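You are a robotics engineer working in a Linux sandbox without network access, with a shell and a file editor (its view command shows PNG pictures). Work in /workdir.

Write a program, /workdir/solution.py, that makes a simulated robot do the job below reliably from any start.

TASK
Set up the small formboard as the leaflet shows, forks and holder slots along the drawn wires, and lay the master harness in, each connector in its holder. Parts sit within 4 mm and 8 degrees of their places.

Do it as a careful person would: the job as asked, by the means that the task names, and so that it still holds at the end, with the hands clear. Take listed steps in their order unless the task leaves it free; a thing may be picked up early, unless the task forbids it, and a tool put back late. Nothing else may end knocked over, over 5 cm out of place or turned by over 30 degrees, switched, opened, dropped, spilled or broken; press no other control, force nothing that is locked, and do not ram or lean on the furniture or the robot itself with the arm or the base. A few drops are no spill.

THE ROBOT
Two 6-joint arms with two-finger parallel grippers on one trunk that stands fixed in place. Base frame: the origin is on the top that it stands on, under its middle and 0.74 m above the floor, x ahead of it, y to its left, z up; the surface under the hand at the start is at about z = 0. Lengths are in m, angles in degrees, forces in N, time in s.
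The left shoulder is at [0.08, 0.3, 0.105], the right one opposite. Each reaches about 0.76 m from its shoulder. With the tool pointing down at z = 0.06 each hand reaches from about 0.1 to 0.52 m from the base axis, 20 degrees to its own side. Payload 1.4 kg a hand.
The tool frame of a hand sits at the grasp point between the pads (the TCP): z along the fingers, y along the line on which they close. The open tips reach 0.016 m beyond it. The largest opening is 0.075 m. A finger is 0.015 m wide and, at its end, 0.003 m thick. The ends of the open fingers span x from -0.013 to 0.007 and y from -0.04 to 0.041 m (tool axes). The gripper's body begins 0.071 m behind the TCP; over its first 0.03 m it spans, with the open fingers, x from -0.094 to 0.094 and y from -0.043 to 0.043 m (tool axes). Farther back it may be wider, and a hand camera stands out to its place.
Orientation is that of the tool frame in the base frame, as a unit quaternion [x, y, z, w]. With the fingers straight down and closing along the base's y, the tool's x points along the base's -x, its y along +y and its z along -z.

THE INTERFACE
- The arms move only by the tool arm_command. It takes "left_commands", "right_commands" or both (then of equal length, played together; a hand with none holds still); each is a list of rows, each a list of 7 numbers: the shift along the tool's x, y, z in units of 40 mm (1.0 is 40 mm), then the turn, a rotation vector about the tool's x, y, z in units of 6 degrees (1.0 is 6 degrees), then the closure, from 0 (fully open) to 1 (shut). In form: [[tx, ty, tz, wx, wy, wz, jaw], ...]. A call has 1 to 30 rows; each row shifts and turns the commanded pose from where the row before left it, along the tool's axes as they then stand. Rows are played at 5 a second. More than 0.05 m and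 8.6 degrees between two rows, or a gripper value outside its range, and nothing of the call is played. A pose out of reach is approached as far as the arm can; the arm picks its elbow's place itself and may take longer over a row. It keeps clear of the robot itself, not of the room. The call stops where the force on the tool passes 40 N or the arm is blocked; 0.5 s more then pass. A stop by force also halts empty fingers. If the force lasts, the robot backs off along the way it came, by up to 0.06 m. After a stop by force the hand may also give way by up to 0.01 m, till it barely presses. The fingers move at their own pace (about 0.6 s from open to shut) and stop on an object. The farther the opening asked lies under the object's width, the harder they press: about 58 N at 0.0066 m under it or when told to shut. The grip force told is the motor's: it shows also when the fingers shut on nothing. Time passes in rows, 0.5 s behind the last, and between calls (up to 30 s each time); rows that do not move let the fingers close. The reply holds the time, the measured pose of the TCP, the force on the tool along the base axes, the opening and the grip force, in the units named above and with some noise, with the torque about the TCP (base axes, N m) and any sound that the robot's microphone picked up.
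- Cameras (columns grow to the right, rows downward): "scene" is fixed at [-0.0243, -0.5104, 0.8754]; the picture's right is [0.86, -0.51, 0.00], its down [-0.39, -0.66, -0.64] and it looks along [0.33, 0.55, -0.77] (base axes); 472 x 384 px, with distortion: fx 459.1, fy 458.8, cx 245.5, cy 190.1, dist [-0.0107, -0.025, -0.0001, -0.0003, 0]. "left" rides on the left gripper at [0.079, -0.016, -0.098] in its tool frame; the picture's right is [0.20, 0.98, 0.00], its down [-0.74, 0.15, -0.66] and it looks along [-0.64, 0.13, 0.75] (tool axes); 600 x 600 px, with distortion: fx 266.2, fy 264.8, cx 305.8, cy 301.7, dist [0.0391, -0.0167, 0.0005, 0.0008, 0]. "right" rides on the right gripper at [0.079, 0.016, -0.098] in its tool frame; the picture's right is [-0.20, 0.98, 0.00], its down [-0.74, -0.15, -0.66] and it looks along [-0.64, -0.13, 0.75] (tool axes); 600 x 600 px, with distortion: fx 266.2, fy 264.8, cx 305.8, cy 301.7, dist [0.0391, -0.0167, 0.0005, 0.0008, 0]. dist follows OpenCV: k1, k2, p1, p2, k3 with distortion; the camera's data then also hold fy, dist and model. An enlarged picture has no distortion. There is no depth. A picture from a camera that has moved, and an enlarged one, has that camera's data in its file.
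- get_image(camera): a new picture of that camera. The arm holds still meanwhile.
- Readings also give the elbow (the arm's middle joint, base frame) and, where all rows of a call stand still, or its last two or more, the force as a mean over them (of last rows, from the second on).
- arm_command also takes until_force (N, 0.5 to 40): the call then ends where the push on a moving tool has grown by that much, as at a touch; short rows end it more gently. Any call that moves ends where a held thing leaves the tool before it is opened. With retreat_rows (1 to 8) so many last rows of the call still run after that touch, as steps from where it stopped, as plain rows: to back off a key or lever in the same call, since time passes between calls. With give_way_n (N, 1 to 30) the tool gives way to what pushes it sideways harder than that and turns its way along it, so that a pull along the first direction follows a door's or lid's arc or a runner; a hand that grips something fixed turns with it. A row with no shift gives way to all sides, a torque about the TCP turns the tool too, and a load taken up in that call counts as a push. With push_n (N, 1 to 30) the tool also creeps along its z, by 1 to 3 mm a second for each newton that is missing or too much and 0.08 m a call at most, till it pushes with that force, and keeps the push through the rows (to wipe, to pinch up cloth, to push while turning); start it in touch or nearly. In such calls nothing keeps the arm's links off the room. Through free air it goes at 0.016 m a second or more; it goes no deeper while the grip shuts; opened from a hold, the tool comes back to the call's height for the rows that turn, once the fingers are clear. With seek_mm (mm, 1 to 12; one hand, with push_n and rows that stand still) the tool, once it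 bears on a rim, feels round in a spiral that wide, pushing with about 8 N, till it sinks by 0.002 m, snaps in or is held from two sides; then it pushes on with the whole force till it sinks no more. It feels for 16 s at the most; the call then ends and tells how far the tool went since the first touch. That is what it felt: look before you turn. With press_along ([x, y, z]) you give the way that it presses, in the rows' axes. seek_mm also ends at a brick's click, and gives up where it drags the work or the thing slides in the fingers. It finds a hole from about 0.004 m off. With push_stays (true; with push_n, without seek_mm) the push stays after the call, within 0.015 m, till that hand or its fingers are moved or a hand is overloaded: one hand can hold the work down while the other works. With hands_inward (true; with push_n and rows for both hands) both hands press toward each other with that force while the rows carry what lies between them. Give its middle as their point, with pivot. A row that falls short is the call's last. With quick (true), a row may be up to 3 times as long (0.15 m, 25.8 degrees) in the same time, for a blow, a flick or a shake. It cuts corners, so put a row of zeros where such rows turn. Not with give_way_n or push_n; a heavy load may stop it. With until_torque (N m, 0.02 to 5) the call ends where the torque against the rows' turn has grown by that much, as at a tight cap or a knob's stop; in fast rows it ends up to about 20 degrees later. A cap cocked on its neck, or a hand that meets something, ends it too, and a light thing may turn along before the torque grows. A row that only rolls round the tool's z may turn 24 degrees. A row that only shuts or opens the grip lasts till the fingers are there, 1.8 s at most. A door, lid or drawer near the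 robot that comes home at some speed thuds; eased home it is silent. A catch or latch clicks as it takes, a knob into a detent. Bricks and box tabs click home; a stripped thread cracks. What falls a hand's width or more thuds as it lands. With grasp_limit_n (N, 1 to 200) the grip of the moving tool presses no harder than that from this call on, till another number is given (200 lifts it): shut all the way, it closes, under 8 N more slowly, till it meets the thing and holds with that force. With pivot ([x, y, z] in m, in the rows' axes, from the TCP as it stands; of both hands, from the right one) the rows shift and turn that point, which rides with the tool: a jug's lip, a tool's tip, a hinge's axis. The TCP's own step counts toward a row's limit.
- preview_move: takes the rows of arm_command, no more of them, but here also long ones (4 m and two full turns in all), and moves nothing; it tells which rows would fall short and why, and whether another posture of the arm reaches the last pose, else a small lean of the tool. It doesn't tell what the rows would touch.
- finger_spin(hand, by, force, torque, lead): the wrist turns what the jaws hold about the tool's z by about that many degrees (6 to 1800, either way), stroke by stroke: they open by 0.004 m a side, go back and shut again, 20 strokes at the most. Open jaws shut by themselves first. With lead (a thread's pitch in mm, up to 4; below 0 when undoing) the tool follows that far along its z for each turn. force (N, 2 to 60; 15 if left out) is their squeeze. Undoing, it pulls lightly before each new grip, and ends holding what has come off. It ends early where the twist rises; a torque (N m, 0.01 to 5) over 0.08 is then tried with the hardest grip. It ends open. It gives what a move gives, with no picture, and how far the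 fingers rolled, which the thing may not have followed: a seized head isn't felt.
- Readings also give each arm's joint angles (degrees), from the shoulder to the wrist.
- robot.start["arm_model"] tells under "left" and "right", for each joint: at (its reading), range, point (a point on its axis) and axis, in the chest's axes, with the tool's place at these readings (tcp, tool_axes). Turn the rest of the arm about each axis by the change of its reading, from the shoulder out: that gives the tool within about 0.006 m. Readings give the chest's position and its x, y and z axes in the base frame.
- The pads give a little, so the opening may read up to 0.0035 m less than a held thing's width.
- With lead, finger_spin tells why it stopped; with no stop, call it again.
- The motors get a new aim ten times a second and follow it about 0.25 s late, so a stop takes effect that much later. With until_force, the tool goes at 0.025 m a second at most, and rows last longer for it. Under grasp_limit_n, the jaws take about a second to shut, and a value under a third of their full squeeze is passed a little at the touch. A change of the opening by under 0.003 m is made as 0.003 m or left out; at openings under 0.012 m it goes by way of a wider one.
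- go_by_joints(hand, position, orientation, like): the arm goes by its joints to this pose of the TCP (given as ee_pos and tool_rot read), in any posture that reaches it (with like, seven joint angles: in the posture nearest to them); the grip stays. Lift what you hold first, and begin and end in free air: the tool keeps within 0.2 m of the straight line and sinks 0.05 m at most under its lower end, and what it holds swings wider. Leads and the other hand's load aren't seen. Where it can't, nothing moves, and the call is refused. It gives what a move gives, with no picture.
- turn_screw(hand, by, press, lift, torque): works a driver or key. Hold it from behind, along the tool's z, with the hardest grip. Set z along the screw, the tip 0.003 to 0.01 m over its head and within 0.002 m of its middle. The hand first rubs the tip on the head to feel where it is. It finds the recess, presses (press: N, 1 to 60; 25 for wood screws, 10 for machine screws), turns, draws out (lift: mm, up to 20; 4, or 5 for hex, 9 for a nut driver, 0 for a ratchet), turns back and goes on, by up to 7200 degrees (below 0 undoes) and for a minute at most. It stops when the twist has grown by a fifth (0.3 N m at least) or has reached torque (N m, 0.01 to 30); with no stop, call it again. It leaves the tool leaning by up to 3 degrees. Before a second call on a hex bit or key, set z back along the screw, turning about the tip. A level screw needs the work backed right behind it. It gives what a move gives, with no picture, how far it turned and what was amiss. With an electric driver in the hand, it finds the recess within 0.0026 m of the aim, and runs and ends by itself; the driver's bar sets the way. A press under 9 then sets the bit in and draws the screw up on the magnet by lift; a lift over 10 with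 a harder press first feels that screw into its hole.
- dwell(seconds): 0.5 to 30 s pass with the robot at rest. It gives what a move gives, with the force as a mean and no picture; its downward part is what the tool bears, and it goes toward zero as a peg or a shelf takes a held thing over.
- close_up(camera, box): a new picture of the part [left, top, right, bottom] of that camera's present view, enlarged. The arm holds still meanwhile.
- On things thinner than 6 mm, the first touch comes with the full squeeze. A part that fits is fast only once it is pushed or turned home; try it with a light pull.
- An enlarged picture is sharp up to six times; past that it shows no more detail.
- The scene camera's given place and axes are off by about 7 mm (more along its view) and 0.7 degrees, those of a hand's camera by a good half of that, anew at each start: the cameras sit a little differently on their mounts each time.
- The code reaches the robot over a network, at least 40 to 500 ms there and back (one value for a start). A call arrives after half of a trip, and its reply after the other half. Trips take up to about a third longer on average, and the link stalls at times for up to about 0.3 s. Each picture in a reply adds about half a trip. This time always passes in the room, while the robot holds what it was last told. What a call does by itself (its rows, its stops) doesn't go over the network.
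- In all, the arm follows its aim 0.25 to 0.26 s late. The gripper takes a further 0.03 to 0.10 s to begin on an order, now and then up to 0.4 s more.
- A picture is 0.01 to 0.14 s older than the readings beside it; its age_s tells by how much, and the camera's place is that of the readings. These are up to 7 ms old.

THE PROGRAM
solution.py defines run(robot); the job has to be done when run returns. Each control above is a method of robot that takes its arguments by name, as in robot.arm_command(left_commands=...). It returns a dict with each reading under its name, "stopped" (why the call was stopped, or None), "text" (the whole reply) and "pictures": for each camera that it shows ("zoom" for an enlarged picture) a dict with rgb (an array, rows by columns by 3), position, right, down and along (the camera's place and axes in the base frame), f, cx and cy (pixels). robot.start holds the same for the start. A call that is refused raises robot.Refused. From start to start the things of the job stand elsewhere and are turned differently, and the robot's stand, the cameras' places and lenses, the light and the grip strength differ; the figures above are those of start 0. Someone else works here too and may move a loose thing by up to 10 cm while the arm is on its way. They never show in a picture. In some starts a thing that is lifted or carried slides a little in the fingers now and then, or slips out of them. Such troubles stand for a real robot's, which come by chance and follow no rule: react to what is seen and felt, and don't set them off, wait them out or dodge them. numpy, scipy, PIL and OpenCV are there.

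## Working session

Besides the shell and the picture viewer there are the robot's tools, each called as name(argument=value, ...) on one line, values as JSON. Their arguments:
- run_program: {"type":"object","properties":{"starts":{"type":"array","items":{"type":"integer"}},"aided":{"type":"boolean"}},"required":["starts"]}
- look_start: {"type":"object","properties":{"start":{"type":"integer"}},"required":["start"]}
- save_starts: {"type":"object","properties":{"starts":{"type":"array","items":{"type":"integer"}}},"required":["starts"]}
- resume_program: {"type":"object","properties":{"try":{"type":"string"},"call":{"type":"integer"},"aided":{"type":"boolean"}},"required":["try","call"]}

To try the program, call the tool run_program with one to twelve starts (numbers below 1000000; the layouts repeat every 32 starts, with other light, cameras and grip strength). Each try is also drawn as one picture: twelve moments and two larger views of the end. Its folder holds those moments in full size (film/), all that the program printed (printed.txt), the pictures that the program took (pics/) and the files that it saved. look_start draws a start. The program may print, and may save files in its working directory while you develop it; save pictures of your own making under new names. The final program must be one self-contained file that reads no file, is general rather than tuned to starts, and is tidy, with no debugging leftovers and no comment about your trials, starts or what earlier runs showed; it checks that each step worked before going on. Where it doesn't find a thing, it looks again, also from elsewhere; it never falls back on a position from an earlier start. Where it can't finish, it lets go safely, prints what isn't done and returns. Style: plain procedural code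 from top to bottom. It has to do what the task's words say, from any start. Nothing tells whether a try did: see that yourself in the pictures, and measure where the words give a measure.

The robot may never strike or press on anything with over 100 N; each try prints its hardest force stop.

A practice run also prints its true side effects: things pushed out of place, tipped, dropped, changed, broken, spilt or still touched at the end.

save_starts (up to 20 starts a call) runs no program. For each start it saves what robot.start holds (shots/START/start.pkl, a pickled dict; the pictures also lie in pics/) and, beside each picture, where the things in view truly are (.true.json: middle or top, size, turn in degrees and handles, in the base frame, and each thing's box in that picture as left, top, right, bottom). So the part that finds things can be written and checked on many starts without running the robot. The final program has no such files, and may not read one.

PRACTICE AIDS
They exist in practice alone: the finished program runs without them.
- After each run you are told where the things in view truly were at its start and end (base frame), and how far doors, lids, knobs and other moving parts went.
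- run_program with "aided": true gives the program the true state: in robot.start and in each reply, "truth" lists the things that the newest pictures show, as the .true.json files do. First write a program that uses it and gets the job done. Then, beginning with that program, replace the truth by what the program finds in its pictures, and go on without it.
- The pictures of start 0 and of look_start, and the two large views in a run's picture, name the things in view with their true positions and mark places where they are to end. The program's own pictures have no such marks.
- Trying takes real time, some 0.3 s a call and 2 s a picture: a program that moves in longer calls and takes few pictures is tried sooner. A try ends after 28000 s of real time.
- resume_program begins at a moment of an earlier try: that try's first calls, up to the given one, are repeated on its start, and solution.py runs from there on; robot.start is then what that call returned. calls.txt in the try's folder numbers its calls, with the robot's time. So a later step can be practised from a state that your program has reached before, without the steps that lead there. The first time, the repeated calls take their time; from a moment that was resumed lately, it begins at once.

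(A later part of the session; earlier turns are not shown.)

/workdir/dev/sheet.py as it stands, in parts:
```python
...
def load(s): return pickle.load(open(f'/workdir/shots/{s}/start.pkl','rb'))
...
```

```bash
cd /workdir; ls -d runs/*_start17 runs/*_start49 runs/*start81 2>/dev/null; for r in runs/*_start17; do echo $r; grep -n -A9 "red \[" $r/log.txt | cut -c1-170 | head -30; done; grep -H "LOST" runs/0{1[4-9],2}*/log.txt | grep -v "harness" | cut -c6-120
```

```text
runs/013_start17
runs/014_start17
runs/015_start17
runs/017_start17
runs/018_start17
runs/019_start17
runs/020_start17
runs/013_start17
329:[723 1741s] red [ 0.595 -0.127  0.014] t0 l w33 tool 60>60 -> block [-112    0] 180 c16.4
330-[725 1747s]     fit 0.20 | 0.2 92 888 [0.5, 3.0, 0.4, 0.5, 0.7, 2.5]
331:[725 1747s]   LOST red [ 0.595 -0.127  0.014]
332-[725 1747s]   SETBACK not taken
333:[730 1763s] red [ 0.594 -0.126  0.014] t0 r w37 tool 40>40 -> block [112  58] 180 c16.6
334-[732 1773s]     fit 0.72 | 0.72 335 1154 [1.2, 1.2, 0.7, -0.0, 0.2, 0.1]
335-[732 1773s]   gap 0.008 19.6
336-[736 1778s]     fit 0.71 | 0.71 383 929 [-0.4, -0.7, -0.3, 0.1, 0.0, -0.0]
337-[736 1778s]   above off [-0.1  0.2 -0.1] ang 0.3 F [-1.8, -0.8, 0.6] w 0.0528  0.9
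338-[739 1784s]   down off [0.4 0.1 0.4] ang 0.3 F [-0.7, -0.9, -0.4] w 0.0528 
339-[740 1785s]   shut off [ 0.5 -0.9  0.6] ang 0.2 F [-0.8, 0.4, 0.6] w 0.0361 
340-[742 1789s]   lifted off [ 0.2 -0.  -2.4] ang 0.3 F [0.0, -0.6, -0.8] w 0.0361 
341-[743 1789s]     fit 0.55 0.56 0.21 0.26 0.59 0.56 | 0.55 267 716 [0.9, 0.4, -0.8, 0.8, 0.2, -0.0]
342-[743 1789s]     in hand: across 1.7 along 0.3 
343:[743 1789s]   red [ 0.592 -0.126  0.015] t0 r w37 tool 41>41 -> block [112  58] 180 c14.6
344-[746 1797s]     plate 0.92 210 [-0.4, -1.5, 0.1, 0.0, -0.1, 0.1]
345-[747 1797s]     fit 0.61 0.61 0.21 0.61 0.61 0.61 | 0.61 296 709 [0.2, -0.4, -0.1, -0.5, 0.2, 0.1]
346-[747 1797s]     in hand: across 0.3 along 0.3 
347-[751 1804s]   entry off [ 0.2 -0.1  0.6] ang 0.3 F [1.2, -0.4, -1.2] w 0.0361 
348-[752 1807s]   lowered off [-0.3 -0.1 -1.1] ang 0.4 F [0.7, 0.1, 0.9] w 0.0361 
349-[753 1809s]   pressed {} off [-0.6 -0.3 -1.9] ang 0.4 F [2.4, -2.7, 9.7] w 0.0361 
350-[754 1810s]   eased off [0.4 0.2 0.4] ang 0.1 F [-3.8, -3.2, 3.5] w 0.0361 
351-[755 1812s]   opened 0.008 off [-0.1  1.   0.4] ang 0.4 F [-2.2, -0.6, 0.6] w 0.0532 
352-[758 1816s]     plate 0.76 184 [-1.2, 0.0, 0.9, -0.1, -0.0, -0.0]
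runs/014_start17
runs/015_start17
runs/017_start17
166:[414 1054s] red [ 0.594 -0.128  0.014] t0 l w33 tool 60>60 -> block [-112    0] 180 c16.3
167-[417 1067s]     fit 0.04 | 0.04 18 160 [-3.1, 2.8, 0.3, 0.1, -0.3, 1.0]
168:[417 1067s]   LOST red [ 0.594 -0.128  0.014]
169-[417 1067s]   SETBACK not taken
170:[422 1082s] red [ 0.593 -0.111  0.017] t90 r w37 tool 55>55 -> None [64 93] -122 c37.1
171-[424 1095s]     fit 0.17 | 0.17 80 594 [-0.0, -0.6, -0.3, 0.1, 0.8, -2.7]
172:[424 1095s]   LOST red [ 0.593 -0.111  0.017]
173-[424 1095s]   SETBACK not taken
174-[430 1110s] SEARCH ['red'] [ 0.6013115  -0.12023674  0.01663025]
175:[443 1144s] red [ 0.594 -0.111  0.017] t90 r w37 tool 55>55 -> None [64 93] -122 c42.1
176-[445 1157s]     fit 0.08 | 0.08 38 209 [-1.4, 0.6, 2.2, -0.3, -8.0, 0.9]
177:[445 1157s]   LOST red [ 0.594 -0.111  0.017]
178-[445 1157s]   SETBACK not taken
179:[451 1170s] red [ 0.593 -0.111  0.017] t90 r w37 tool 55>55 -> None [64 93] -122 c47.1
180-[453 1184s]     fit 0.38 | 0.38 177 735 [0.7, -0.4, 2.5, 0.2, 3.7, 0.4]
181-[453 1184s]   gap 0.008 1.9
182-[459 1193s]     fit 0.54 | 0.54 224 751 [-1.1, 1.0, -0.1, 3.5, 0.3, -0.2]
183-[459 1193s]   above 414 0.54 1.5
184-[461 1197s]   down off [ 0.5 -0.1  0.1] ang 0.3 F [-0.8, 0.5, 0.2] w 0.0528 
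185-[462 1199s]   shut off [ 0.5  0.5 -1. ] ang 0.2 F [-0.8, -0.3, 0.3] w 0.0361 
186-[464 1203s]   lifted off [-2.5 -2.4 -3.6] ang 1.7 F [3.0, 1.3, 0.0] w 0.0361 
187-[465 1203s]     fit 0.66 0.24 0.22 0.66 0.65 0.53 | 0.66 233 607 [-0.1, 2.2, -1.4, -0.1, 0.2, -0.1]
188-[465 1203s]     in hand: across 1.2 along -0.5 
189:[465 1203s]   red [ 0.595 -0.112  0.016] t90 r w37 tool 55>55 -> None [64 93] -122 c23.1
190-[469 1220s]     fit 0.00 0.00 0.00 0.00 0.00 0.00 | 0.0 0 0 [0.0, 0.0, -0.0, 0.0, 0.0, 0.0]
191-[469 1220s]     in hand: UNSEEN
192-[473 1226s]   entry off [-0.3  0.1 -0.2] ang 0.2 F [1.2, 2.2, -0.4] w 0.0361 
193-[474 1227s]   lowered off [ 0.3 -0.5 -1.2] ang 0.3 F [0.0, -0.2, 0.4] w 0.0361 
194-[475 1229s]   eased off [ 0.   0.  -0.1] ang 0.2 F [-0.2, -0.1, -0.3] w 0.0361 
195-[476 1230s]   opened 0.008 off [0.1 0.9 0.2] ang 0.0 F [0.2, -0.8, -0.3] w 0.0532 
runs/018_start17
runs/019_start17
runs/020_start17
288:[542 1194s] red [ 0.596 -0.128  0.014] t0 r w37 tool 40>40 -> board [155  70] 180 c2.1
289-[545 1204s]     fit 0.75 | 0.75 372 1123 [1.9, 0.9, -0.1, -0.0, -0.0, 0.1]
290-[545 1204s]   gap 0.008 18.8
291-[551 1212s]     fit 0.72 | 0.72 386 937 [1.2, -0.5, -0.2, 0.0, -0.0, 0.2]
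292-[551 1212s]   above 536 0.72 1.3
293-[555 1219s]   down off [0.9 0.1 0.3] ang 0.3 F [1.1, 0.8, 0.4] w 0.0528 
294-[556 1220s]   shut off [ 0.9 -0.7  0.9] ang 0.2 F [2.0, 0.3, 0.3] w 0.0361 
295-[558 1224s]   lifted off [0.2 0.8 0.2] ang 0.4 F [-0.1, -0.2, -0.9] w 0.0361 
296-[559 1224s]     fit 0.60 0.61 0.25 0.25 0.59 0.62 | 0.6 305 726 [0.8, 1.2, -1.3, 0.6, 0.2, 0.3]
297-[559 1224s]     in hand: across 2.4 along -0.4 
298:[559 1224s]   red [ 0.594 -0.127  0.014] t0 r w37 tool 41>41 -> board [155  70] 180 c0.2
299-[562 1230s]     plate 0.85 190 [-1.0, -1.4, -0.6, 0.0, -0.0, -0.1]
300-[563 1230s]     fit 0.64 0.46 0.26 0.65 0.64 0.65 | 0.64 327 709 [0.2, 0.0, -0.1, -0.2, 0.1, 0.1]
301-[563 1230s]     in hand: across 0.2 along -0.1 
302-[567 1237s]   entry off [ 0.4 -0.2  0.4] ang 0.3 F [1.2, 1.0, 0.6] w 0.0361 
303-[568 1241s]   lowered off [ 0.   0.3 -0.8] ang 0.3 F [-2.6, -2.8, -0.7] w 0.0361 
304-[569 1242s]   pressed [0. 0. 0.] {} off [ 0.3 -0.1 -2.1] ang 0.3 F [-1.7, 0.3, 8.3] w 0.0361 
305-[570 1244s]   eased off [0.1 0.2 0.5] ang 0.0 F [-3.7, -1.9, 3.4] w 0.0361 
306-[571 1245s]   opened 0.0055 off [-0.1 -0.2 -1.1] ang 0.0 F [-0.6, -0.8, 0.5] w 0.0483 
307-[574 1249s]     plate 0.79 199 [0.3, 0.1, -0.6, 0.2, 0.1, 0.1]
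016_start10/log.txt:[620 1330s]   LOST orange [ 0.15  -0.061  0.016]
016_start22/log.txt:[219 521s]   LOST fork [ 0.166 -0.015  0.086]
016_start22/log.txt:[649 1262s]   LOST white [ 0.14  -0.023  0.018]
016_start23/log.txt:[603 1173s]   LOST orange [ 0.47  -0.081  0.014]
016_start23/log.txt:[637 1259s]   LOST yellow [ 0.401 -0.027  0.012]
016_start9/log.txt:[610 1425s]   LOST green [ 0.426 -0.315  0.016]
017_start16/log.txt:[352 779s]   LOST fork [0.142 0.63  0.012]
017_start17/log.txt:[342 821s]   LOST fork [ 0.67  -0.06   0.014]
017_start17/log.txt:[362 881s]   LOST fork [ 0.669 -0.061  0.014]
017_start17/log.txt:[370 908s]   LOST fork [ 0.672 -0.061  0.014]
017_start17/log.txt:[391 968s]   LOST fork [ 0.668 -0.062  0.014]
017_start17/log.txt:[399 999s]   LOST fork [ 0.671 -0.062  0.014]
017_start17/log.txt:[409 1041s]   LOST fork [ 0.669 -0.06   0.014]
017_start17/log.txt:[417 1067s]   LOST red [ 0.594 -0.128  0.014]
017_start17/log.txt:[424 1095s]   LOST red [ 0.593 -0.111  0.017]
017_start17/log.txt:[445 1157s]   LOST red [ 0.594 -0.111  0.017]
017_start17/log.txt:[478 1234s]   LOST red [0.064 0.093 0.017]
017_start17/log.txt:[584 1532s]   LOST fork [ 0.669 -0.062  0.014]
017_start17/log.txt:[599 1568s]   LOST fork [ 0.669 -0.061  0.014]
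017_start17/log.txt:[606 1594s]   LOST fork [ 0.67  -0.062  0.014]
017_start17/log.txt:[709 1877s]   LOST fork [ 0.668 -0.06   0.014]
017_start17/log.txt:[718 1909s]   LOST fork [ 0.67  -0.061  0.014]
017_start17/log.txt:[741 1976s]   LOST fork [ 0.668 -0.06   0.014]
017_start17/log.txt:[763 2039s]   LOST fork [ 0.668 -0.062  0.014]
017_start17/log.txt:[784 2101s]   LOST fork [ 0.667 -0.062  0.014]
017_start17/log.txt:[791 2126s]   LOST fork [ 0.67  -0.06   0.014]
017_start17/log.txt:[810 2180s]   LOST fork [ 0.671 -0.062  0.014]
017_start17/log.txt:[830 2245s]   LOST fork [ 0.668 -0.062  0.014]
017_start17/log.txt:[847 2293s]   LOST fork [ 0.673 -0.06   0.014]
017_start17/log.txt:[854 2321s]   LOST fork [ 0.669 -0.061  0.014]
017_start17/log.txt:[878 2393s]   LOST fork [ 0.667 -0.063  0.014]
017_start17/log.txt:[897 2445s]   LOST fork [ 0.669 -0.06   0.014]
017_start17/log.txt:[918 2502s]   LOST fork [ 0.672 -0.061  0.014]
017_start17/log.txt:[939 2568s]   LOST fork [ 0.668 -0.061  0.014]
017_start17/log.txt:[960 2634s]   LOST fork [ 0.669 -0.062  0.014]
017_start17/log.txt:[1057 2897s]   LOST fork [ 0.669 -0.062  0.014]
017_start17/log.txt:[1074 2937s]   LOST fork [ 0.668 -0.062  0.014]
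017_start17/log.txt:[1082 2967s]   LOST fork [ 0.672 -0.063  0.014]
017_start17/log.txt:[1088 2988s]   LOST fork [ 0.67  -0.061  0.014]
017_start17/log.txt:[1095 3016s]   LOST fork [ 0.672 -0.06   0.014]
017_start17/log.txt:[1104 3045s]   LOST fork [ 0.67  -0.062  0.014]
017_start17/log.txt:[1111 3073s]   LOST fork [ 0.669 -0.06   0.014]
017_start17/log.txt:[1131 3128s]   LOST fork [ 0.668 -0.063  0.014]
017_start17/log.txt:[1142 3159s]   LOST fork [ 0.668 -0.058  0.015]
017_start17/log.txt:[1148 3180s]   LOST fork [ 0.67  -0.061  0.014]
017_start17/log.txt:[1154 3199s]   LOST fork [ 0.669 -0.061  0.014]
017_start17/log.txt:[1161 3228s]   LOST fork [ 0.669 -0.063  0.014]
017_start17/log.txt:[1185 3305s]   LOST fork [ 0.668 -0.06   0.014]
017_start25/log.txt:[377 977s]   LOST fork [0.298 0.118 0.105]
017_start25/log.txt:[830 1975s]   LOST fork [ 0.142 -0.03   0.007]
017_start26/log.txt:[368 876s]   LOST fork [0.23  0.594 0.007]
017_start7/log.txt:[312 692s]   LOST fork [0.252 0.201 0.098]
017_start7/log.txt:[363 795s]   LOST fork [ 0.172 -0.022  0.012]
017_start7/log.txt:[585 1193s]   LOST yellow [ 0.476 -0.332  0.014]
017_start7/log.txt:[780 1521s]   LOST yellow [ 0.15  -0.061  0.017]
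020_start25/log.txt:[315 749s]   LOST fork [ 0.516 -0.013  0.078]
020_start25/log.txt:[612 1284s]   LOST red [0.473 0.104 0.036]
020_start30/log.txt:[372 799s]   LOST fork [ 0.314 -0.354  0.007]
022_start33/log.txt:[327 766s]   LOST fork [0.388 0.089 0.026]
022_start33/log.txt:[372 873s]   LOST fork [ 0.132 -0.095  0.012]
022_start33/log.txt:[400 940s]   LOST fork [ 0.314 -0.354  0.012]
022_start33/log.txt:[551 1208s]   LOST post [0.374 0.123 0.026]
022_start33/log.txt:[596 1315s]   LOST post [ 0.132 -0.095  0.007]
022_start33/log.txt:[627 1385s]   LOST post [ 0.319 -0.282  0.007]
022_start33/log.txt:[739 1621s]   LOST red [0.15  0.002 0.014]
022_start33/log.txt:[818 1782s]   LOST white [0.319 0.358 0.026]
022_start34/log.txt:[298 665s]   LOST fork [0.408 0.091 0.026]
022_start34/log.txt:[475 973s]   LOST post [0.394 0.125 0.026]
022_start34/log.txt:[525 1084s]   LOST post [0.152 0.068 0.007]
022_start34/log.txt:[570 1168s]   LOST post [ 0.645 -0.072  0.015]
022_start34/log.txt:[666 1326s]   LOST yellow [0.268 0.304 0.026]
022_start37/log.txt:[315 883s]   LOST fork [0.403 0.093 0.026]
022_start37/log.txt:[403 1093s]   LOST fork [0.152 0.069 0.007]
022_start37/log.txt:[499 1308s]   LOST post [0.276 0.214 0.026]
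022_start37/log.txt:[547 1432s]   LOST post [0.162 0.107 0.007]
022_start37/log.txt:[703 1771s]   LOST red [0.403 0.046 0.026]
022_start40/log.txt:[312 722s]   LOST fork [0.26  0.258 0.026]
022_start40/log.txt:[440 952s]   LOST post [0.274 0.217 0.026]
022_start40/log.txt:[586 1224s]   LOST green [0.41  0.273 0.026]
022_start47/log.txt:[286 657s]   LOST fork [0.366 0.269 0.026]
022_start47/log.txt:[589 1162s]   LOST white [0.327 0.359 0.026]
022_start47/log.txt:[737 1411s]   LOST orange [ 0.15  -0.061  0.017]
024_start109/log.txt:[604 1245s]   LOST green [ 0.563 -0.088  0.086]
024_start109/log.txt:[713 1460s]   LOST orange [ 0.572 -0.18   0.017]
024_start110/log.txt:[402 888s]   LOST fork [0.471 0.387 0.007]
024_start110/log.txt:[755 1526s]   LOST red [ 0.14  -0.023  0.016]
024_start111/log.txt:[785 1508s]   LOST orange [ 0.14  -0.023  0.017]
024_start112/log.txt:[492 1285s]   LOST fork [0.142 0.63  0.012]
024_start112/log.txt:[556 1424s]   LOST post [ 0.151 -0.301  0.014]
024_start112/log.txt:[907 2267s]   LOST yellow [0.158 0.022 0.086]
024_start113/log.txt:[659 1337s]   LOST red [ 0.594 -0.127  0.014]grep: runs/014_start17/log.txt: No such file or directory
grep: runs/015_start17/log.txt: No such file or directory
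grep: runs/018_start17/log.txt: No such file or directory
grep: runs/019_start17/log.txt: No such file or directory
```

```bash
cd /workdir; for x in "016_start23 603" "016_start9 610" "017_start7 585" "024_start112 556" "024_start109 713" "020_start25 612"; do set -- $x; echo == $1; grep -B7 -A3 "^\[$2 .*LOST" runs/$1/log.txt | cut -c1-150; done; ls runs/*/rec.pkl | wc -l
```

```text
== 016_start23
[595 1159s]     seated within 0.3
[595 1159s] orange [ 0.468 -0.081  0.014] t0 l w33 tool 30>30 -> board [160   0] 180 c1.4
[597 1166s]     fit 0.71 | 0.71 357 1032 [-1.5, -1.7, -0.5, 0.0, -0.1, 0.0]
[597 1166s]   gap 0.008 4.1
[603 1173s]     fit 0.04 | 0.04 20 -740 [0.9, -0.6, -0.1, -0.0, 0.1, -1.6]
[603 1173s]   above 497 0.04 1.1
[603 1173s]   blocked off [-0.3  0.4 21.8] ang 0.3 F [-0.3, -0.3, -0.7] w 0.049 
[603 1173s]   LOST orange [ 0.47  -0.081  0.014]
[604 1176s]   lifted off [ 0.8 -1.2  1. ] ang 0.4 F [3.8, -2.2, 0.7] w 0.049 
[604 1176s]   SETBACK not taken
[611 1200s] SEARCH ['orange'] [ 0.47032085 -0.0814513   0.02631172]
== 016_start9
[600 1402s]   green [ 0.409 -0.249  0.017] t90 r w37 tool -41>-41 -> None [ 426 -315] 146 c20.9
[603 1412s]     fit 0.75 0.71 0.22 0.17 0.57 0.72 | 0.75 222 591 [0.2, -0.6, -1.1, -0.1, -0.0, -0.0]
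[603 1412s]     in hand: across 0.2 along -0.2 
[605 1416s]   entry off [-0.2  0.1 -0.2] ang 0.3 F [-0.4, -1.1, -0.5] w 0.0361 
[606 1418s]   lowered off [-0.1 -0.   0.1] ang 0.2 F [0.3, 0.2, 2.6] w 0.0361 
[607 1419s]   eased off [0.1 0.1 0.3] ang 0.0 F [-0.7, -0.2, 0.6] w 0.0361 
[608 1421s]   opened 0.0035 off [ 0.  -0.3 -0.8] ang 0.4 F [0.2, -0.8, 0.7] w 0.0441 
[610 1425s]   LOST green [ 0.426 -0.315  0.016]
[614 1434s] green [ 0.426 -0.313  0.017] t90 r w37 tool -40>50 -> block [-112   58] 0 c10.3
[616 1446s]     fit 0.69 | 0.69 253 756 [-0.7, -0.5, 1.0, 0.1, 0.2, 0.2]
[616 1446s]   gap 0.008 3.6
== 017_start7
[577 1177s]   eased off [0.1 0.4 0.2] ang 0.2 F [-2.2, -0.3, 3.1] w 0.0323 
[578 1179s]   opened 0.008 off [-0.1  0.7 -0.4] ang 0.3 F [-1.7, -0.2, 0.1] w 0.0493 
[581 1182s]     plate 0.96 410 [-0.9, -0.6, 0.8, 0.1, 0.2, 0.1]
[582 1182s]     fit 0.72 0.72 0.71 0.39 0.36 0.35 | 0.72 371 159 [-0.0, -0.1, -0.1, 0.2, 0.0, 0.0]
[582 1182s]     seated within 0.2
[582 1182s] yellow [ 0.476 -0.332  0.014] t0 r w33 tool 0>0 -> block [-112   58] -90 c4.4
[585 1193s]     fit 0.02 | 0.02 11 -1178 [-0.6, 0.3, -0.0, -0.1, 0.0, -0.2]
[585 1193s]   LOST yellow [ 0.476 -0.332  0.014]
[585 1193s]   SETBACK not taken
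[591 1208s] SEARCH ['yellow'] [ 0.47621962 -0.33177352  0.0268    ]
[604 1236s] green [ 0.343 -0.311  0.014] t0 r w33 tool 30>30 -> block [-112    0] 90 c3.8
== 024_start112
[548 1408s]   eased off [ 0.1 -0.   0.5] ang 0.1 F [-1.5, 0.6, -0.1] w 0.0221 
[549 1410s]   opened 0.008 off [-0.6  0.7 -0.5] ang 0.2 F [1.3, -0.8, 0.4] w 0.0391 
[552 1414s]     plate 0.92 542 [-0.8, 0.4, 1.1, -0.0, 0.3, -0.1]
[553 1414s]     fit 0.73 0.72 0.42 0.34 0.31 0.27 | 0.73 236 183 [0.0, -0.1, -0.3, -0.1, 0.0, -0.3]
[553 1414s]     seated within 0.3
[553 1414s] post [ 0.151 -0.301  0.014] t0 r w15 tool 0>0 -> block [-112  -58] 0 c18.2
[556 1424s]     fit 0.00 | 0.0 0 0 [0.0, 0.0, 0.0, 0.0, 0.0, 0.0]
[556 1424s]   LOST post [ 0.151 -0.301  0.014]
[556 1424s]   SETBACK not taken
[558 1426s] SEARCH ['post'] [ 0.15127286 -0.30090096  0.0339    ]
[582 1482s] post [ 0.152 -0.3    0.014] t0 r w15 tool -20>-20 -> block [56 58] 180 c19.4
== 024_start109
[704 1445s]     fit 0.70 0.37 0.27 0.70 0.71 0.56 | 0.7 228 556 [1.2, -0.4, 0.6, 0.1, 0.1, 0.0]
[704 1445s]     cocked 0.7 0.7 [0.3, -0.0, 0.0, -0.0, 0.0, 0.0]
[704 1445s]     in hand: across 0.4 along 0.5 
[708 1452s]   entry off [-0.2 -0.2  0.9] ang 0.1 F [-0.6, -0.8, 0.5] w 0.036 
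[709 1453s]   lowered off [-0.5  0.4  0.8] ang 0.3 F [1.3, -0.5, 2.0] w 0.036 
[710 1454s]   eased off [0.6 0.4 0.1] ang 0.0 F [-1.7, -0.1, 0.0] w 0.036 
[711 1456s]   opened 0.008 off [ 1.  -0.4 -0.2] ang 0.2 F [-1.5, -0.5, 0.3] w 0.053 
[713 1460s]   LOST orange [ 0.572 -0.18   0.017]
[717 1470s] orange [ 0.574 -0.181  0.017] t90 r w37 tool -30>60 -> board [160   0] 180 c2.7
[720 1483s]     fit 0.78 | 0.78 283 716 [0.8, 0.2, 0.3, -0.2, 0.0, -0.0]
[720 1483s]   gap 0.008 6.5
== 020_start25
[599 1266s]     fit 0.69 | 0.69 344 885 [-0.7, 0.1, 0.3, -0.1, 0.2, -0.2]
[599 1266s]   gap 0.008 5.4
[605 1273s]     fit 0.70 | 0.7 366 698 [0.8, 1.0, 0.4, 0.1, -0.1, 0.3]
[605 1273s]   above 526 0.7 1.4
[609 1279s]   down off [-0.4 -0.3 -1.5] ang 0.3 F [1.7, 0.1, 0.0] w 0.0485 
[610 1280s]   shut off [-0.9 -0.2 -1.5] ang 0.3 F [-0.7, -0.9, 0.2] w 0.0325 
[612 1284s]   lifted off [  4.8  14.2 -50.5] ang 0.1 F [1.2, 1.0, 1.1] w 0.0 ['stopped in row 1 (right hand): the held thing left the tool; the comman
[612 1284s]   LOST red [0.473 0.104 0.036]
[612 1284s]   SETBACK not taken
[617 1299s] red [0.472 0.106 0.014] t0 r w33 tool 50>50 -> board [155  70] 180 c1.8
[620 1313s]     fit 0.68 | 0.68 338 853 [-0.7, -0.7, 0.1, 0.0, 0.1, -0.1]
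71
```

```bash
cd /workdir/dev; cat > e25.py <<'EOF'
import pickle,glob,numpy as np
for f in sorted(glob.glob('/workdir/runs/0[12]*/rec.pkl')):
    log=[]
    with open(f,'rb') as h:
        try: st=pickle.load(h)
        except Exception: continue
        while True:
            try: log.append(pickle.load(h))
            except Exception: break
    prev=None; out=[]
    for n,(name,kw,r) in enumerate(log,1):
        if isinstance(r,str) or not r.get('truth'): continue
        cur=r['truth']
        if prev is not None and name=='arm_command' and len(prev)==len(cur):
            for a,b in zip(prev,cur):
                if a['name']==b['name']:
                    d=np.linalg.norm(np.subtract(a['centre'],b['centre']))
                    if d>0.008 and a['centre'][2]<0.03 and b['centre'][2]<0.03:
                        side='left' if 'left_commands' in kw else 'right'
                        out.append(f"   {n} {a['name']} {a['centre']} t{a.get('tilt')} y{a['yaw']} -> {b['centre']} t{b.get('tilt')} y{b['yaw']} d{d*1000:.0f} tool {np.round(r[side+'_ee_pos'],3)} w{r[side+'_width']} jaw {kw[side+'_commands'][-1][6]:.2f}")
        prev=cur
    out=[o for o in out if 'jaw 1.00' not in o]
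    if out: print(f.split('/')[-2]); print('\n'.join(out[:6]))
EOF
python3 e25.py
```

```text
011_start14
   320 routing fork [0.355, -0.363, 0.012] t90 y-2.0 -> [0.353, -0.461, 0.012] t90 y-13.0 d98 tool [ 0.35  -0.375  0.046] w0.0302 jaw 0.60
011_start6
   99 connector holder [0.447, -0.263, 0.02] t0 y21.0 -> [0.373, -0.273, 0.017] t43 y56.0 d75 tool [ 0.402 -0.242  0.113] w0.075 jaw 0.00
016_start10
   118 connector holder [0.565, -0.349, 0.02] t0 y119.0 -> [0.553, -0.437, 0.016] t47 y125.0 d89 tool [ 0.509 -0.398  0.103] w0.075 jaw 0.00
016_start23
   599 connector holder [0.466, -0.088, 0.02] t0 y-62.0 -> [0.484, -0.143, 0.019] t90 y-47.0 d58 tool [ 0.46  -0.096  0.079] w0.049 jaw 0.35
016_start7
   245 connector holder [0.537, -0.105, 0.02] t0 y-129.0 -> [0.582, -0.176, 0.017] t90 y-78.0 d84 tool [ 0.483 -0.065  0.066] w0.0391 jaw 0.48
017_start17
   410 connector holder [0.578, -0.137, 0.02] t0 y-62.0 -> [0.58, -0.124, 0.017] t86 y-136.0 d13 tool [ 0.665 -0.099  0.133] w0.0749 jaw 0.00
017_start7
   152 connector holder [0.481, -0.326, 0.02] t0 y-104.0 -> [0.416, -0.343, 0.017] t90 y-132.0 d67 tool [ 0.562 -0.288  0.104] w0.0751 jaw 0.00
022_start33
   195 connector holder [0.162, 0.004, 0.02] t0 y16.0 -> [0.158, 0.058, 0.017] t90 y47.0 d54 tool [0.105 0.026 0.074] w0.0391 jaw 0.48
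024_start106
   126 connector holder [0.295, -0.469, 0.02] t0 y-28.0 -> [0.223, -0.505, 0.017] t90 y-1.0 d81 tool [ 0.283 -0.5    0.102] w0.075 jaw 0.00
024_start112
   130 connector holder [0.095, -0.041, 0.02] t0 y132.0 -> [0.12, -0.095, 0.019] t90 y166.0 d60 tool [0.091 0.013 0.099] w0.075 jaw 0.00
024_start113
   655 connector holder [0.578, -0.137, 0.02] t0 y-62.0 -> [0.614, -0.184, 0.019] t90 y-98.0 d59 tool [ 0.581 -0.141  0.045] w0.0529 jaw 0.29
```

```bash
cd /workdir/dev; cat src/10_inspect.py; cat plansim.py
```

```text
# ---------------------------------------------------------------- looking at a part

SEATED, HARNESS_SEATED = 3.5 * MM, 6 * MM


def look_closely(job, arm, point, earlier, obstacles, size=0.09):
    """An enlarged picture of a point from a clear line of sight that differs from the earlier ones."""
    postures, ways = viewpoints(job, arm, point, (0.14, 0.36))
    ring = point + 0.012 * np.array([(1, 0, 0), (-1, 0, 0), (0, 1, 0), (0, -1, 0), (0, 0, 0.5)])
    hidden = sight_blocked((point + ways)[:, None], ring, obstacles).mean(1)
    costs = 6 * hidden + 8 * length(ways) + 3 * np.abs(unit(ways)[:, 2] - 0.85) + 0.35 * joint_travel(arm, postures)
    for picture in earlier:
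        costs += 5 * np.maximum(0.8 - length(unit(ways) - unit(camera_of(picture)[:3, 3] - point)), 0)
    return None if go_to_best(job, arm, postures, costs) is None else take_picture(job, arm, point, size)


def part_view(job, picture, kind, point, others=()):
    """A picture made ready for fitting a part near a point, with a coarse chart of where its colour is."""
    signal, to_camera = colour_signal(picture, kind), inverse(camera_of(picture))
    alike = outline(picture, to_camera @ job.board, mark_pieces(kind), 2)
    for thing in others:
        if thing.kind == kind:
            alike |= outline(picture, to_camera @ thing.pose, KINDS[kind].shape.body, 2)
    if kind == "white":
        alike |= depth_map(picture, leaflet_boxes(job)) < 9
    obstacles = screens(job, picture) + plate_boxes(job) + thing_boxes(others)
    fingers = finger_boxes(tool_of(picture.arm, picture.joints), picture.opening)
    depth, dark = carry_point(to_camera, point)[2], balanced(picture).max(2) < 42
    mirrors_fingers = kind == "post" and len(picture.held) > 0
    faintest = 0.02 if kind == "white" else 0.07
    view = edge_view(picture, signal, dark & mirrors_fingers, obstacles + fingers, alike, faintest)
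    hidden = alike | (dark & (signal < 0.5)) | gripper_mask(picture, 2 * MM, False)
    hidden |= depth_map(picture, obstacles) < depth - 0.012
    view.shrink = depth / picture.f / (1.2 * MM)
    view.chart = cv2.resize(np.where(hidden, 0, 2 * signal - 1).astype(np.float32), None,
                            fx=view.shrink, fy=view.shrink, interpolation=cv2.INTER_AREA)
    return view


def mark_pieces(kind):
    """The marks on the board that could be taken for a part of this kind."""
    if kind == "harness":
        return [tube_piece(*tube) * [1, 1, 0] for tube in TUBES]
    alike = ("post", "yellow") if kind in ("post", "yellow") else (kind,)
    halves = {"fork": (9, 14), "post": (11, 11)}
    return [carry(shift(x * MM, y * MM) @ turn(Z, angle * DEG), loft((0, -u, u, -v, v)))
            for name, x, y, angle in PLACES if name in alike for u, v in [halves.get(name, (22, 20))]]


def chart_overlap(view, kind, poses, slack):
    """For each pose, the most colour that its silhouette covers when slid a little, and the pixel of its middle."""
    to_camera = inverse(view.camera) @ poses
    middles = project(view, carry_point(to_camera, KINDS[kind].middle))
    anchor = np.round((middles[0] + 0.5) * view.shrink - 0.5)
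    pieces = [((project(view, carry(to_camera, piece)) + 0.5) * view.shrink - 0.5 - anchor + 32) * 8
              for piece in KINDS[kind].blob]
    patch = cv2.warpAffine(view.chart, np.column_stack([np.eye(2), 32 + slack - anchor]), (65 + 2 * slack,) * 2)
    scores, slides = [], []
    for index in range(len(poses)):
        mask = np.zeros((65, 65), np.float32)
        for piece in pieces:
            cv2.fillConvexPoly(mask, cv2.convexHull(piece[index].round().astype(np.int32)), 1, shift=3)
        _, score, _, slide = cv2.minMaxLoc(cv2.matchTemplate(patch, mask, cv2.TM_CCORR))
        scores.append(score)
        slides.append(slide)
    return np.array(scores), middles + (np.array(slides) - slack) / view.shrink


def part_guesses(views, kind, point, count):
    """Poses of a part near a point whose silhouettes best cover its colour in all views."""
    turns, middle = KINDS[kind].turns, KINDS[kind].middle
    poses = shift(*point) @ turns @ shift(*-middle)
    normal, pull, scores, lines = np.tile(0.02 * np.eye(3), (len(poses), 1, 1)), 0.02 * point, 0, []
    for view in views:
        score, pixels = chart_overlap(view, kind, poses, 14)
        ways = unit(pixel_rays(view, pixels) @ view.camera[:3, :3].T)
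        across = np.eye(3) - ways[:, :, None] * ways[:, None]
        normal, pull, scores = normal + across, pull + across @ view.camera[:3, 3], scores + score
        lines.append((across, view.camera[:3, 3]))
    middles = np.linalg.solve(normal, pull[..., None])[..., 0]
    for across, eye in lines:
        scores = scores - 12 * length(np.einsum("nij,nj->ni", across, middles - eye)) / MM
    poses = shift(*middles.T) @ turns @ shift(*-middle)
    upright = turns[:, 2, 2] > 0.99
    chosen = []
    for index in np.argsort(-scores - 0.06 * upright * scores.max()):
        if len(chosen) < count and all(pose_gap(poses[index], poses[other])[1] > 24 * DEG for other in chosen):
            chosen.append(index)
    spins = {1: (0, 180), 2: (0,), 4: (0, 30, 60)}[KINDS[kind].symmetry]
    return [poses[index] @ turn(Z, spin * DEG) for index in chosen for spin in spins]


def fit_part(views, kind, guess, covariance, reaches):
    """Fit a part and rate the fit: by the edges that it explains and by the colour that it covers."""
    fit = fit_shape(views, KINDS[kind].shape, guess, covariance, reaches, noise=spread(0.7 * MM, 0.15 * DEG))
    fit.cover = sum(chart_overlap(sight.view, kind, sight.pose[None], 1)[0][0] for sight in fit.sights)
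    fit.score = fit.cover + 2 * fit.count * fit.match
    return fit


def find_part(views, kind, point):
    """The best fit of a part near a point, however it may stand or lie."""
    guesses = part_guesses(views, kind, point, 3 if kind == "post" else 10)
    fits = [fit_part(views, kind, guess, spread(4 * MM, 15 * DEG), (20, 14, 9, 6)) for guess in guesses]
    fits = sorted(fits, key=lambda fit: -fit.score)[:4]
    guesses = [fit.pose for fit in fits]
    guesses += [fits[0].pose @ turn(Z, spin * DEG) for spin in (90, 180, 270) if kind in HOLDERS]
    fits = [fit_part(views, kind, guess, spread(4 * MM, 15 * DEG), (14, 9, 6, 4, 3, 2)) for guess in guesses]
    return max(fits, key=lambda fit: fit.score)


def middle_of(thing):
    return carry_point(thing.pose, KINDS[thing.kind].middle)


def holes(job):
    """The holes in which a part may wait: each as its plate and its pose on that plate."""
    return ([("block", shift(x * MM, y * MM)) for x, y in BLOCK_HOLES if job.block is not None]
            + [("board", shift(x * MM, y * MM)) for x, y in SPARE_HOLES])


def at_rest(job, kind, pose):
    """A measured pose, set right by what is known of resting: upright in a hole, or touching the table."""
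    tilt = np.arccos(np.clip(pose[2, 2], -1, 1))
    for plate, hole in holes(job) + [("board", shift(x * MM, y * MM)) for _, x, y, _ in PLACES]:
        seat = getattr(job, plate) @ hole
        if tilt < 5 * DEG and length(seat[:3, 3] - pose[:3, 3]) < 4 * MM:
            return seat @ turn(Z, np.round(heading(inverse(seat) @ pose) / (90 * DEG)) * 90 * DEG)
    if tilt < 4 * DEG and pose[2, 3] < (PEG_LENGTH + 6) * MM:
        return laid_flat(pose, PEG_LENGTH * MM)
    lowest = carry(pose, np.vstack(KINDS[kind].shape.pieces))[:, 2].min()
    return shift(z=-lowest) @ pose if lowest < 3 * MM else pose


def is_convincing(fit, kind):
    return fit.match > 0.5 and fit.cover > len(fit.sights) * {"fork": 170, "post": 110}.get(kind, 300)


def nearest_arms(job, point):
    return sorted(job.arms.values(), key=lambda arm: length(point - ARM_BASE[arm.side][:3, 3]))


def inspect(job, kind, point, arms=None):
    """Look at a point from several sides; return the part of this kind that is there, or None."""
    pictures, fit = [], None
    for arm in arms or nearest_arms(job, point):
        use_arm(job, arm)
        for _ in range(3):
            picture = look_closely(job, arm, point, pictures, plate_boxes(job) + thing_boxes(job.things))
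            if picture is None:
                break
            pictures.append(picture)
            views = [part_view(job, picture, kind, point, job.things) for picture in pictures]
            if all((view.chart > 0).sum() < 40 for view in views):
                return None
            if len(views) > 1:
                fit = find_part(views, kind, point)
                if is_convincing(fit, kind) and fit.match > 0.6:
                    break
        if fit is not None:
            break
    if fit is None or not is_convincing(fit, kind):
        return None
    thing = Record(kind=kind, pose=at_rest(job, kind, fit.pose), moves=0)
    if all(length(middle_of(thing) - middle_of(other)) > 0.011 for other in job.things if other.kind != "harness"):
        job.things.append(thing)
        return thing
    return None


def harness_view(job, picture, others):
    """A picture made ready for fitting the harness: its tubes are black, and its connectors have edges."""
    drawn = outline(picture, inverse(camera_of(picture)) @ job.board, mark_pieces("harness"), 1)
    obstacles = screens(job, picture) + plate_boxes(job) + thing_boxes(others)
    return edge_view(picture, colour_signal(picture, "harness"), gripper_mask(picture, 2 * MM, False), obstacles, drawn)


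def farthest_off(kind, pose, seat):
    """How far any bit of a thing at this pose is from where it would be in its seat."""
    balls = KINDS[kind].balls[:, :3]
    return length(carry(pose, balls) - carry(seat, balls)).max()


def fit_harness(job, guess):
    shape = KINDS["harness"].shape
    views = [harness_view(job, picture, job.things) for picture in best_pictures(job, shape, guess)]
    fit = fit_shape(views, shape, guess, spread(4 * MM, 2 * DEG), (8, 6, 4, 3, 2), noise=spread(MM, 0.1 * DEG))
    return Record(pose=fit.pose, match=fit.match if fit.count > 150 else 0.0)


def find_harness(job):
    """Find the harness in the wide pictures: on the table, in its place, or lying across something."""
    seat = job.board @ shift(z=HARNESS_ON_BOARD)
    fits = [fit_harness(job, guess) for guess in [harness_guess(job)] + [seat] * (not empty_places(job, PLACES))]
    fit = max(fits, key=lambda fit: fit.match)
    note(job, "harness", [round(float(f.match), 2) for f in fits], mmdeg(fit.pose), round(farthest_off("harness", fit.pose, seat) / MM, 1))  # DEV
    if fit.match > 0.3:
        rests = [(seat, HARNESS_SEATED), (laid_flat(fit.pose, HARNESS_ON_TABLE), SEATED)]
        pose = next((rest for rest, slack in rests if farthest_off("harness", fit.pose, rest) < slack), fit.pose)
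        job.things.append(Record(kind="harness", pose=pose, moves=0))


def missing_kinds(job):
    """The kinds of all things that haven't been found, once for each."""
    missing = [place[0] for place in PLACES] + ["harness"]
    for thing in job.things + [arm.load for arm in job.arms.values() if arm.load is not None]:
        missing.remove(thing.kind)
    return missing


def find_missing(job):
    """Inspect the spots at which the wide pictures show the colour of something that is missing."""
    if "harness" in missing_kinds(job):
        find_harness(job)
    for group in (HOLDERS + ["fork"], ["post"]):
        kinds = [kind for kind in group if kind in missing_kinds(job)]
        spots = colour_spots(job, kinds) if kinds else {}
        for _ in range(4):
            missing = missing_kinds(job)
            batch = [(kind, spots[kind].pop(0)) for kind in kinds for _ in range(missing.count(kind)) if spots[kind]]
            for kind, point in sorted(batch, key=lambda spot: np.arctan2(spot[1][1], spot[1][0] + 0.2)):
                if all(length(point - middle_of(thing)) > 0.015 for thing in job.things):
                    inspect(job, kind, point)
import sys; args=sys.argv[1:]
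exec(open('/workdir/dev/dbg.py').read())
verbose='-v' in args
for run in [p for a in args if a!='-v' for p in sorted(glob.glob('/workdir/runs/'+a))]:
    if not os.path.exists(run+'/job.pkl'): continue
    job=load_job(run+'/job.pkl'); job.robot=Record(n=0,t=0); job.pictures=[]; t=time.time(); log=[]
    for arm in job.arms.values(): arm.joints=PARKED[arm.side]
    for i in range(40):
        places=next_places(job)
        if not places: break
        m=next_move(job,places)
        if m is None: log.append('STUCK '+str([p[0] for p in places])); break
        if verbose or m.cost>4 or m.width<THIN: log.append(describe(job,m))
        m.thing.pose=stop_poses(job,[m.stop])[0]; m.thing.moves+=1
    print(os.path.basename(run),'moves',i,'left',len(empty_places(job,PLACES+[HARNESS_PLACE])),f'{time.time()-t:.0f}s',*['\n    '+l for l in log],flush=True)
```

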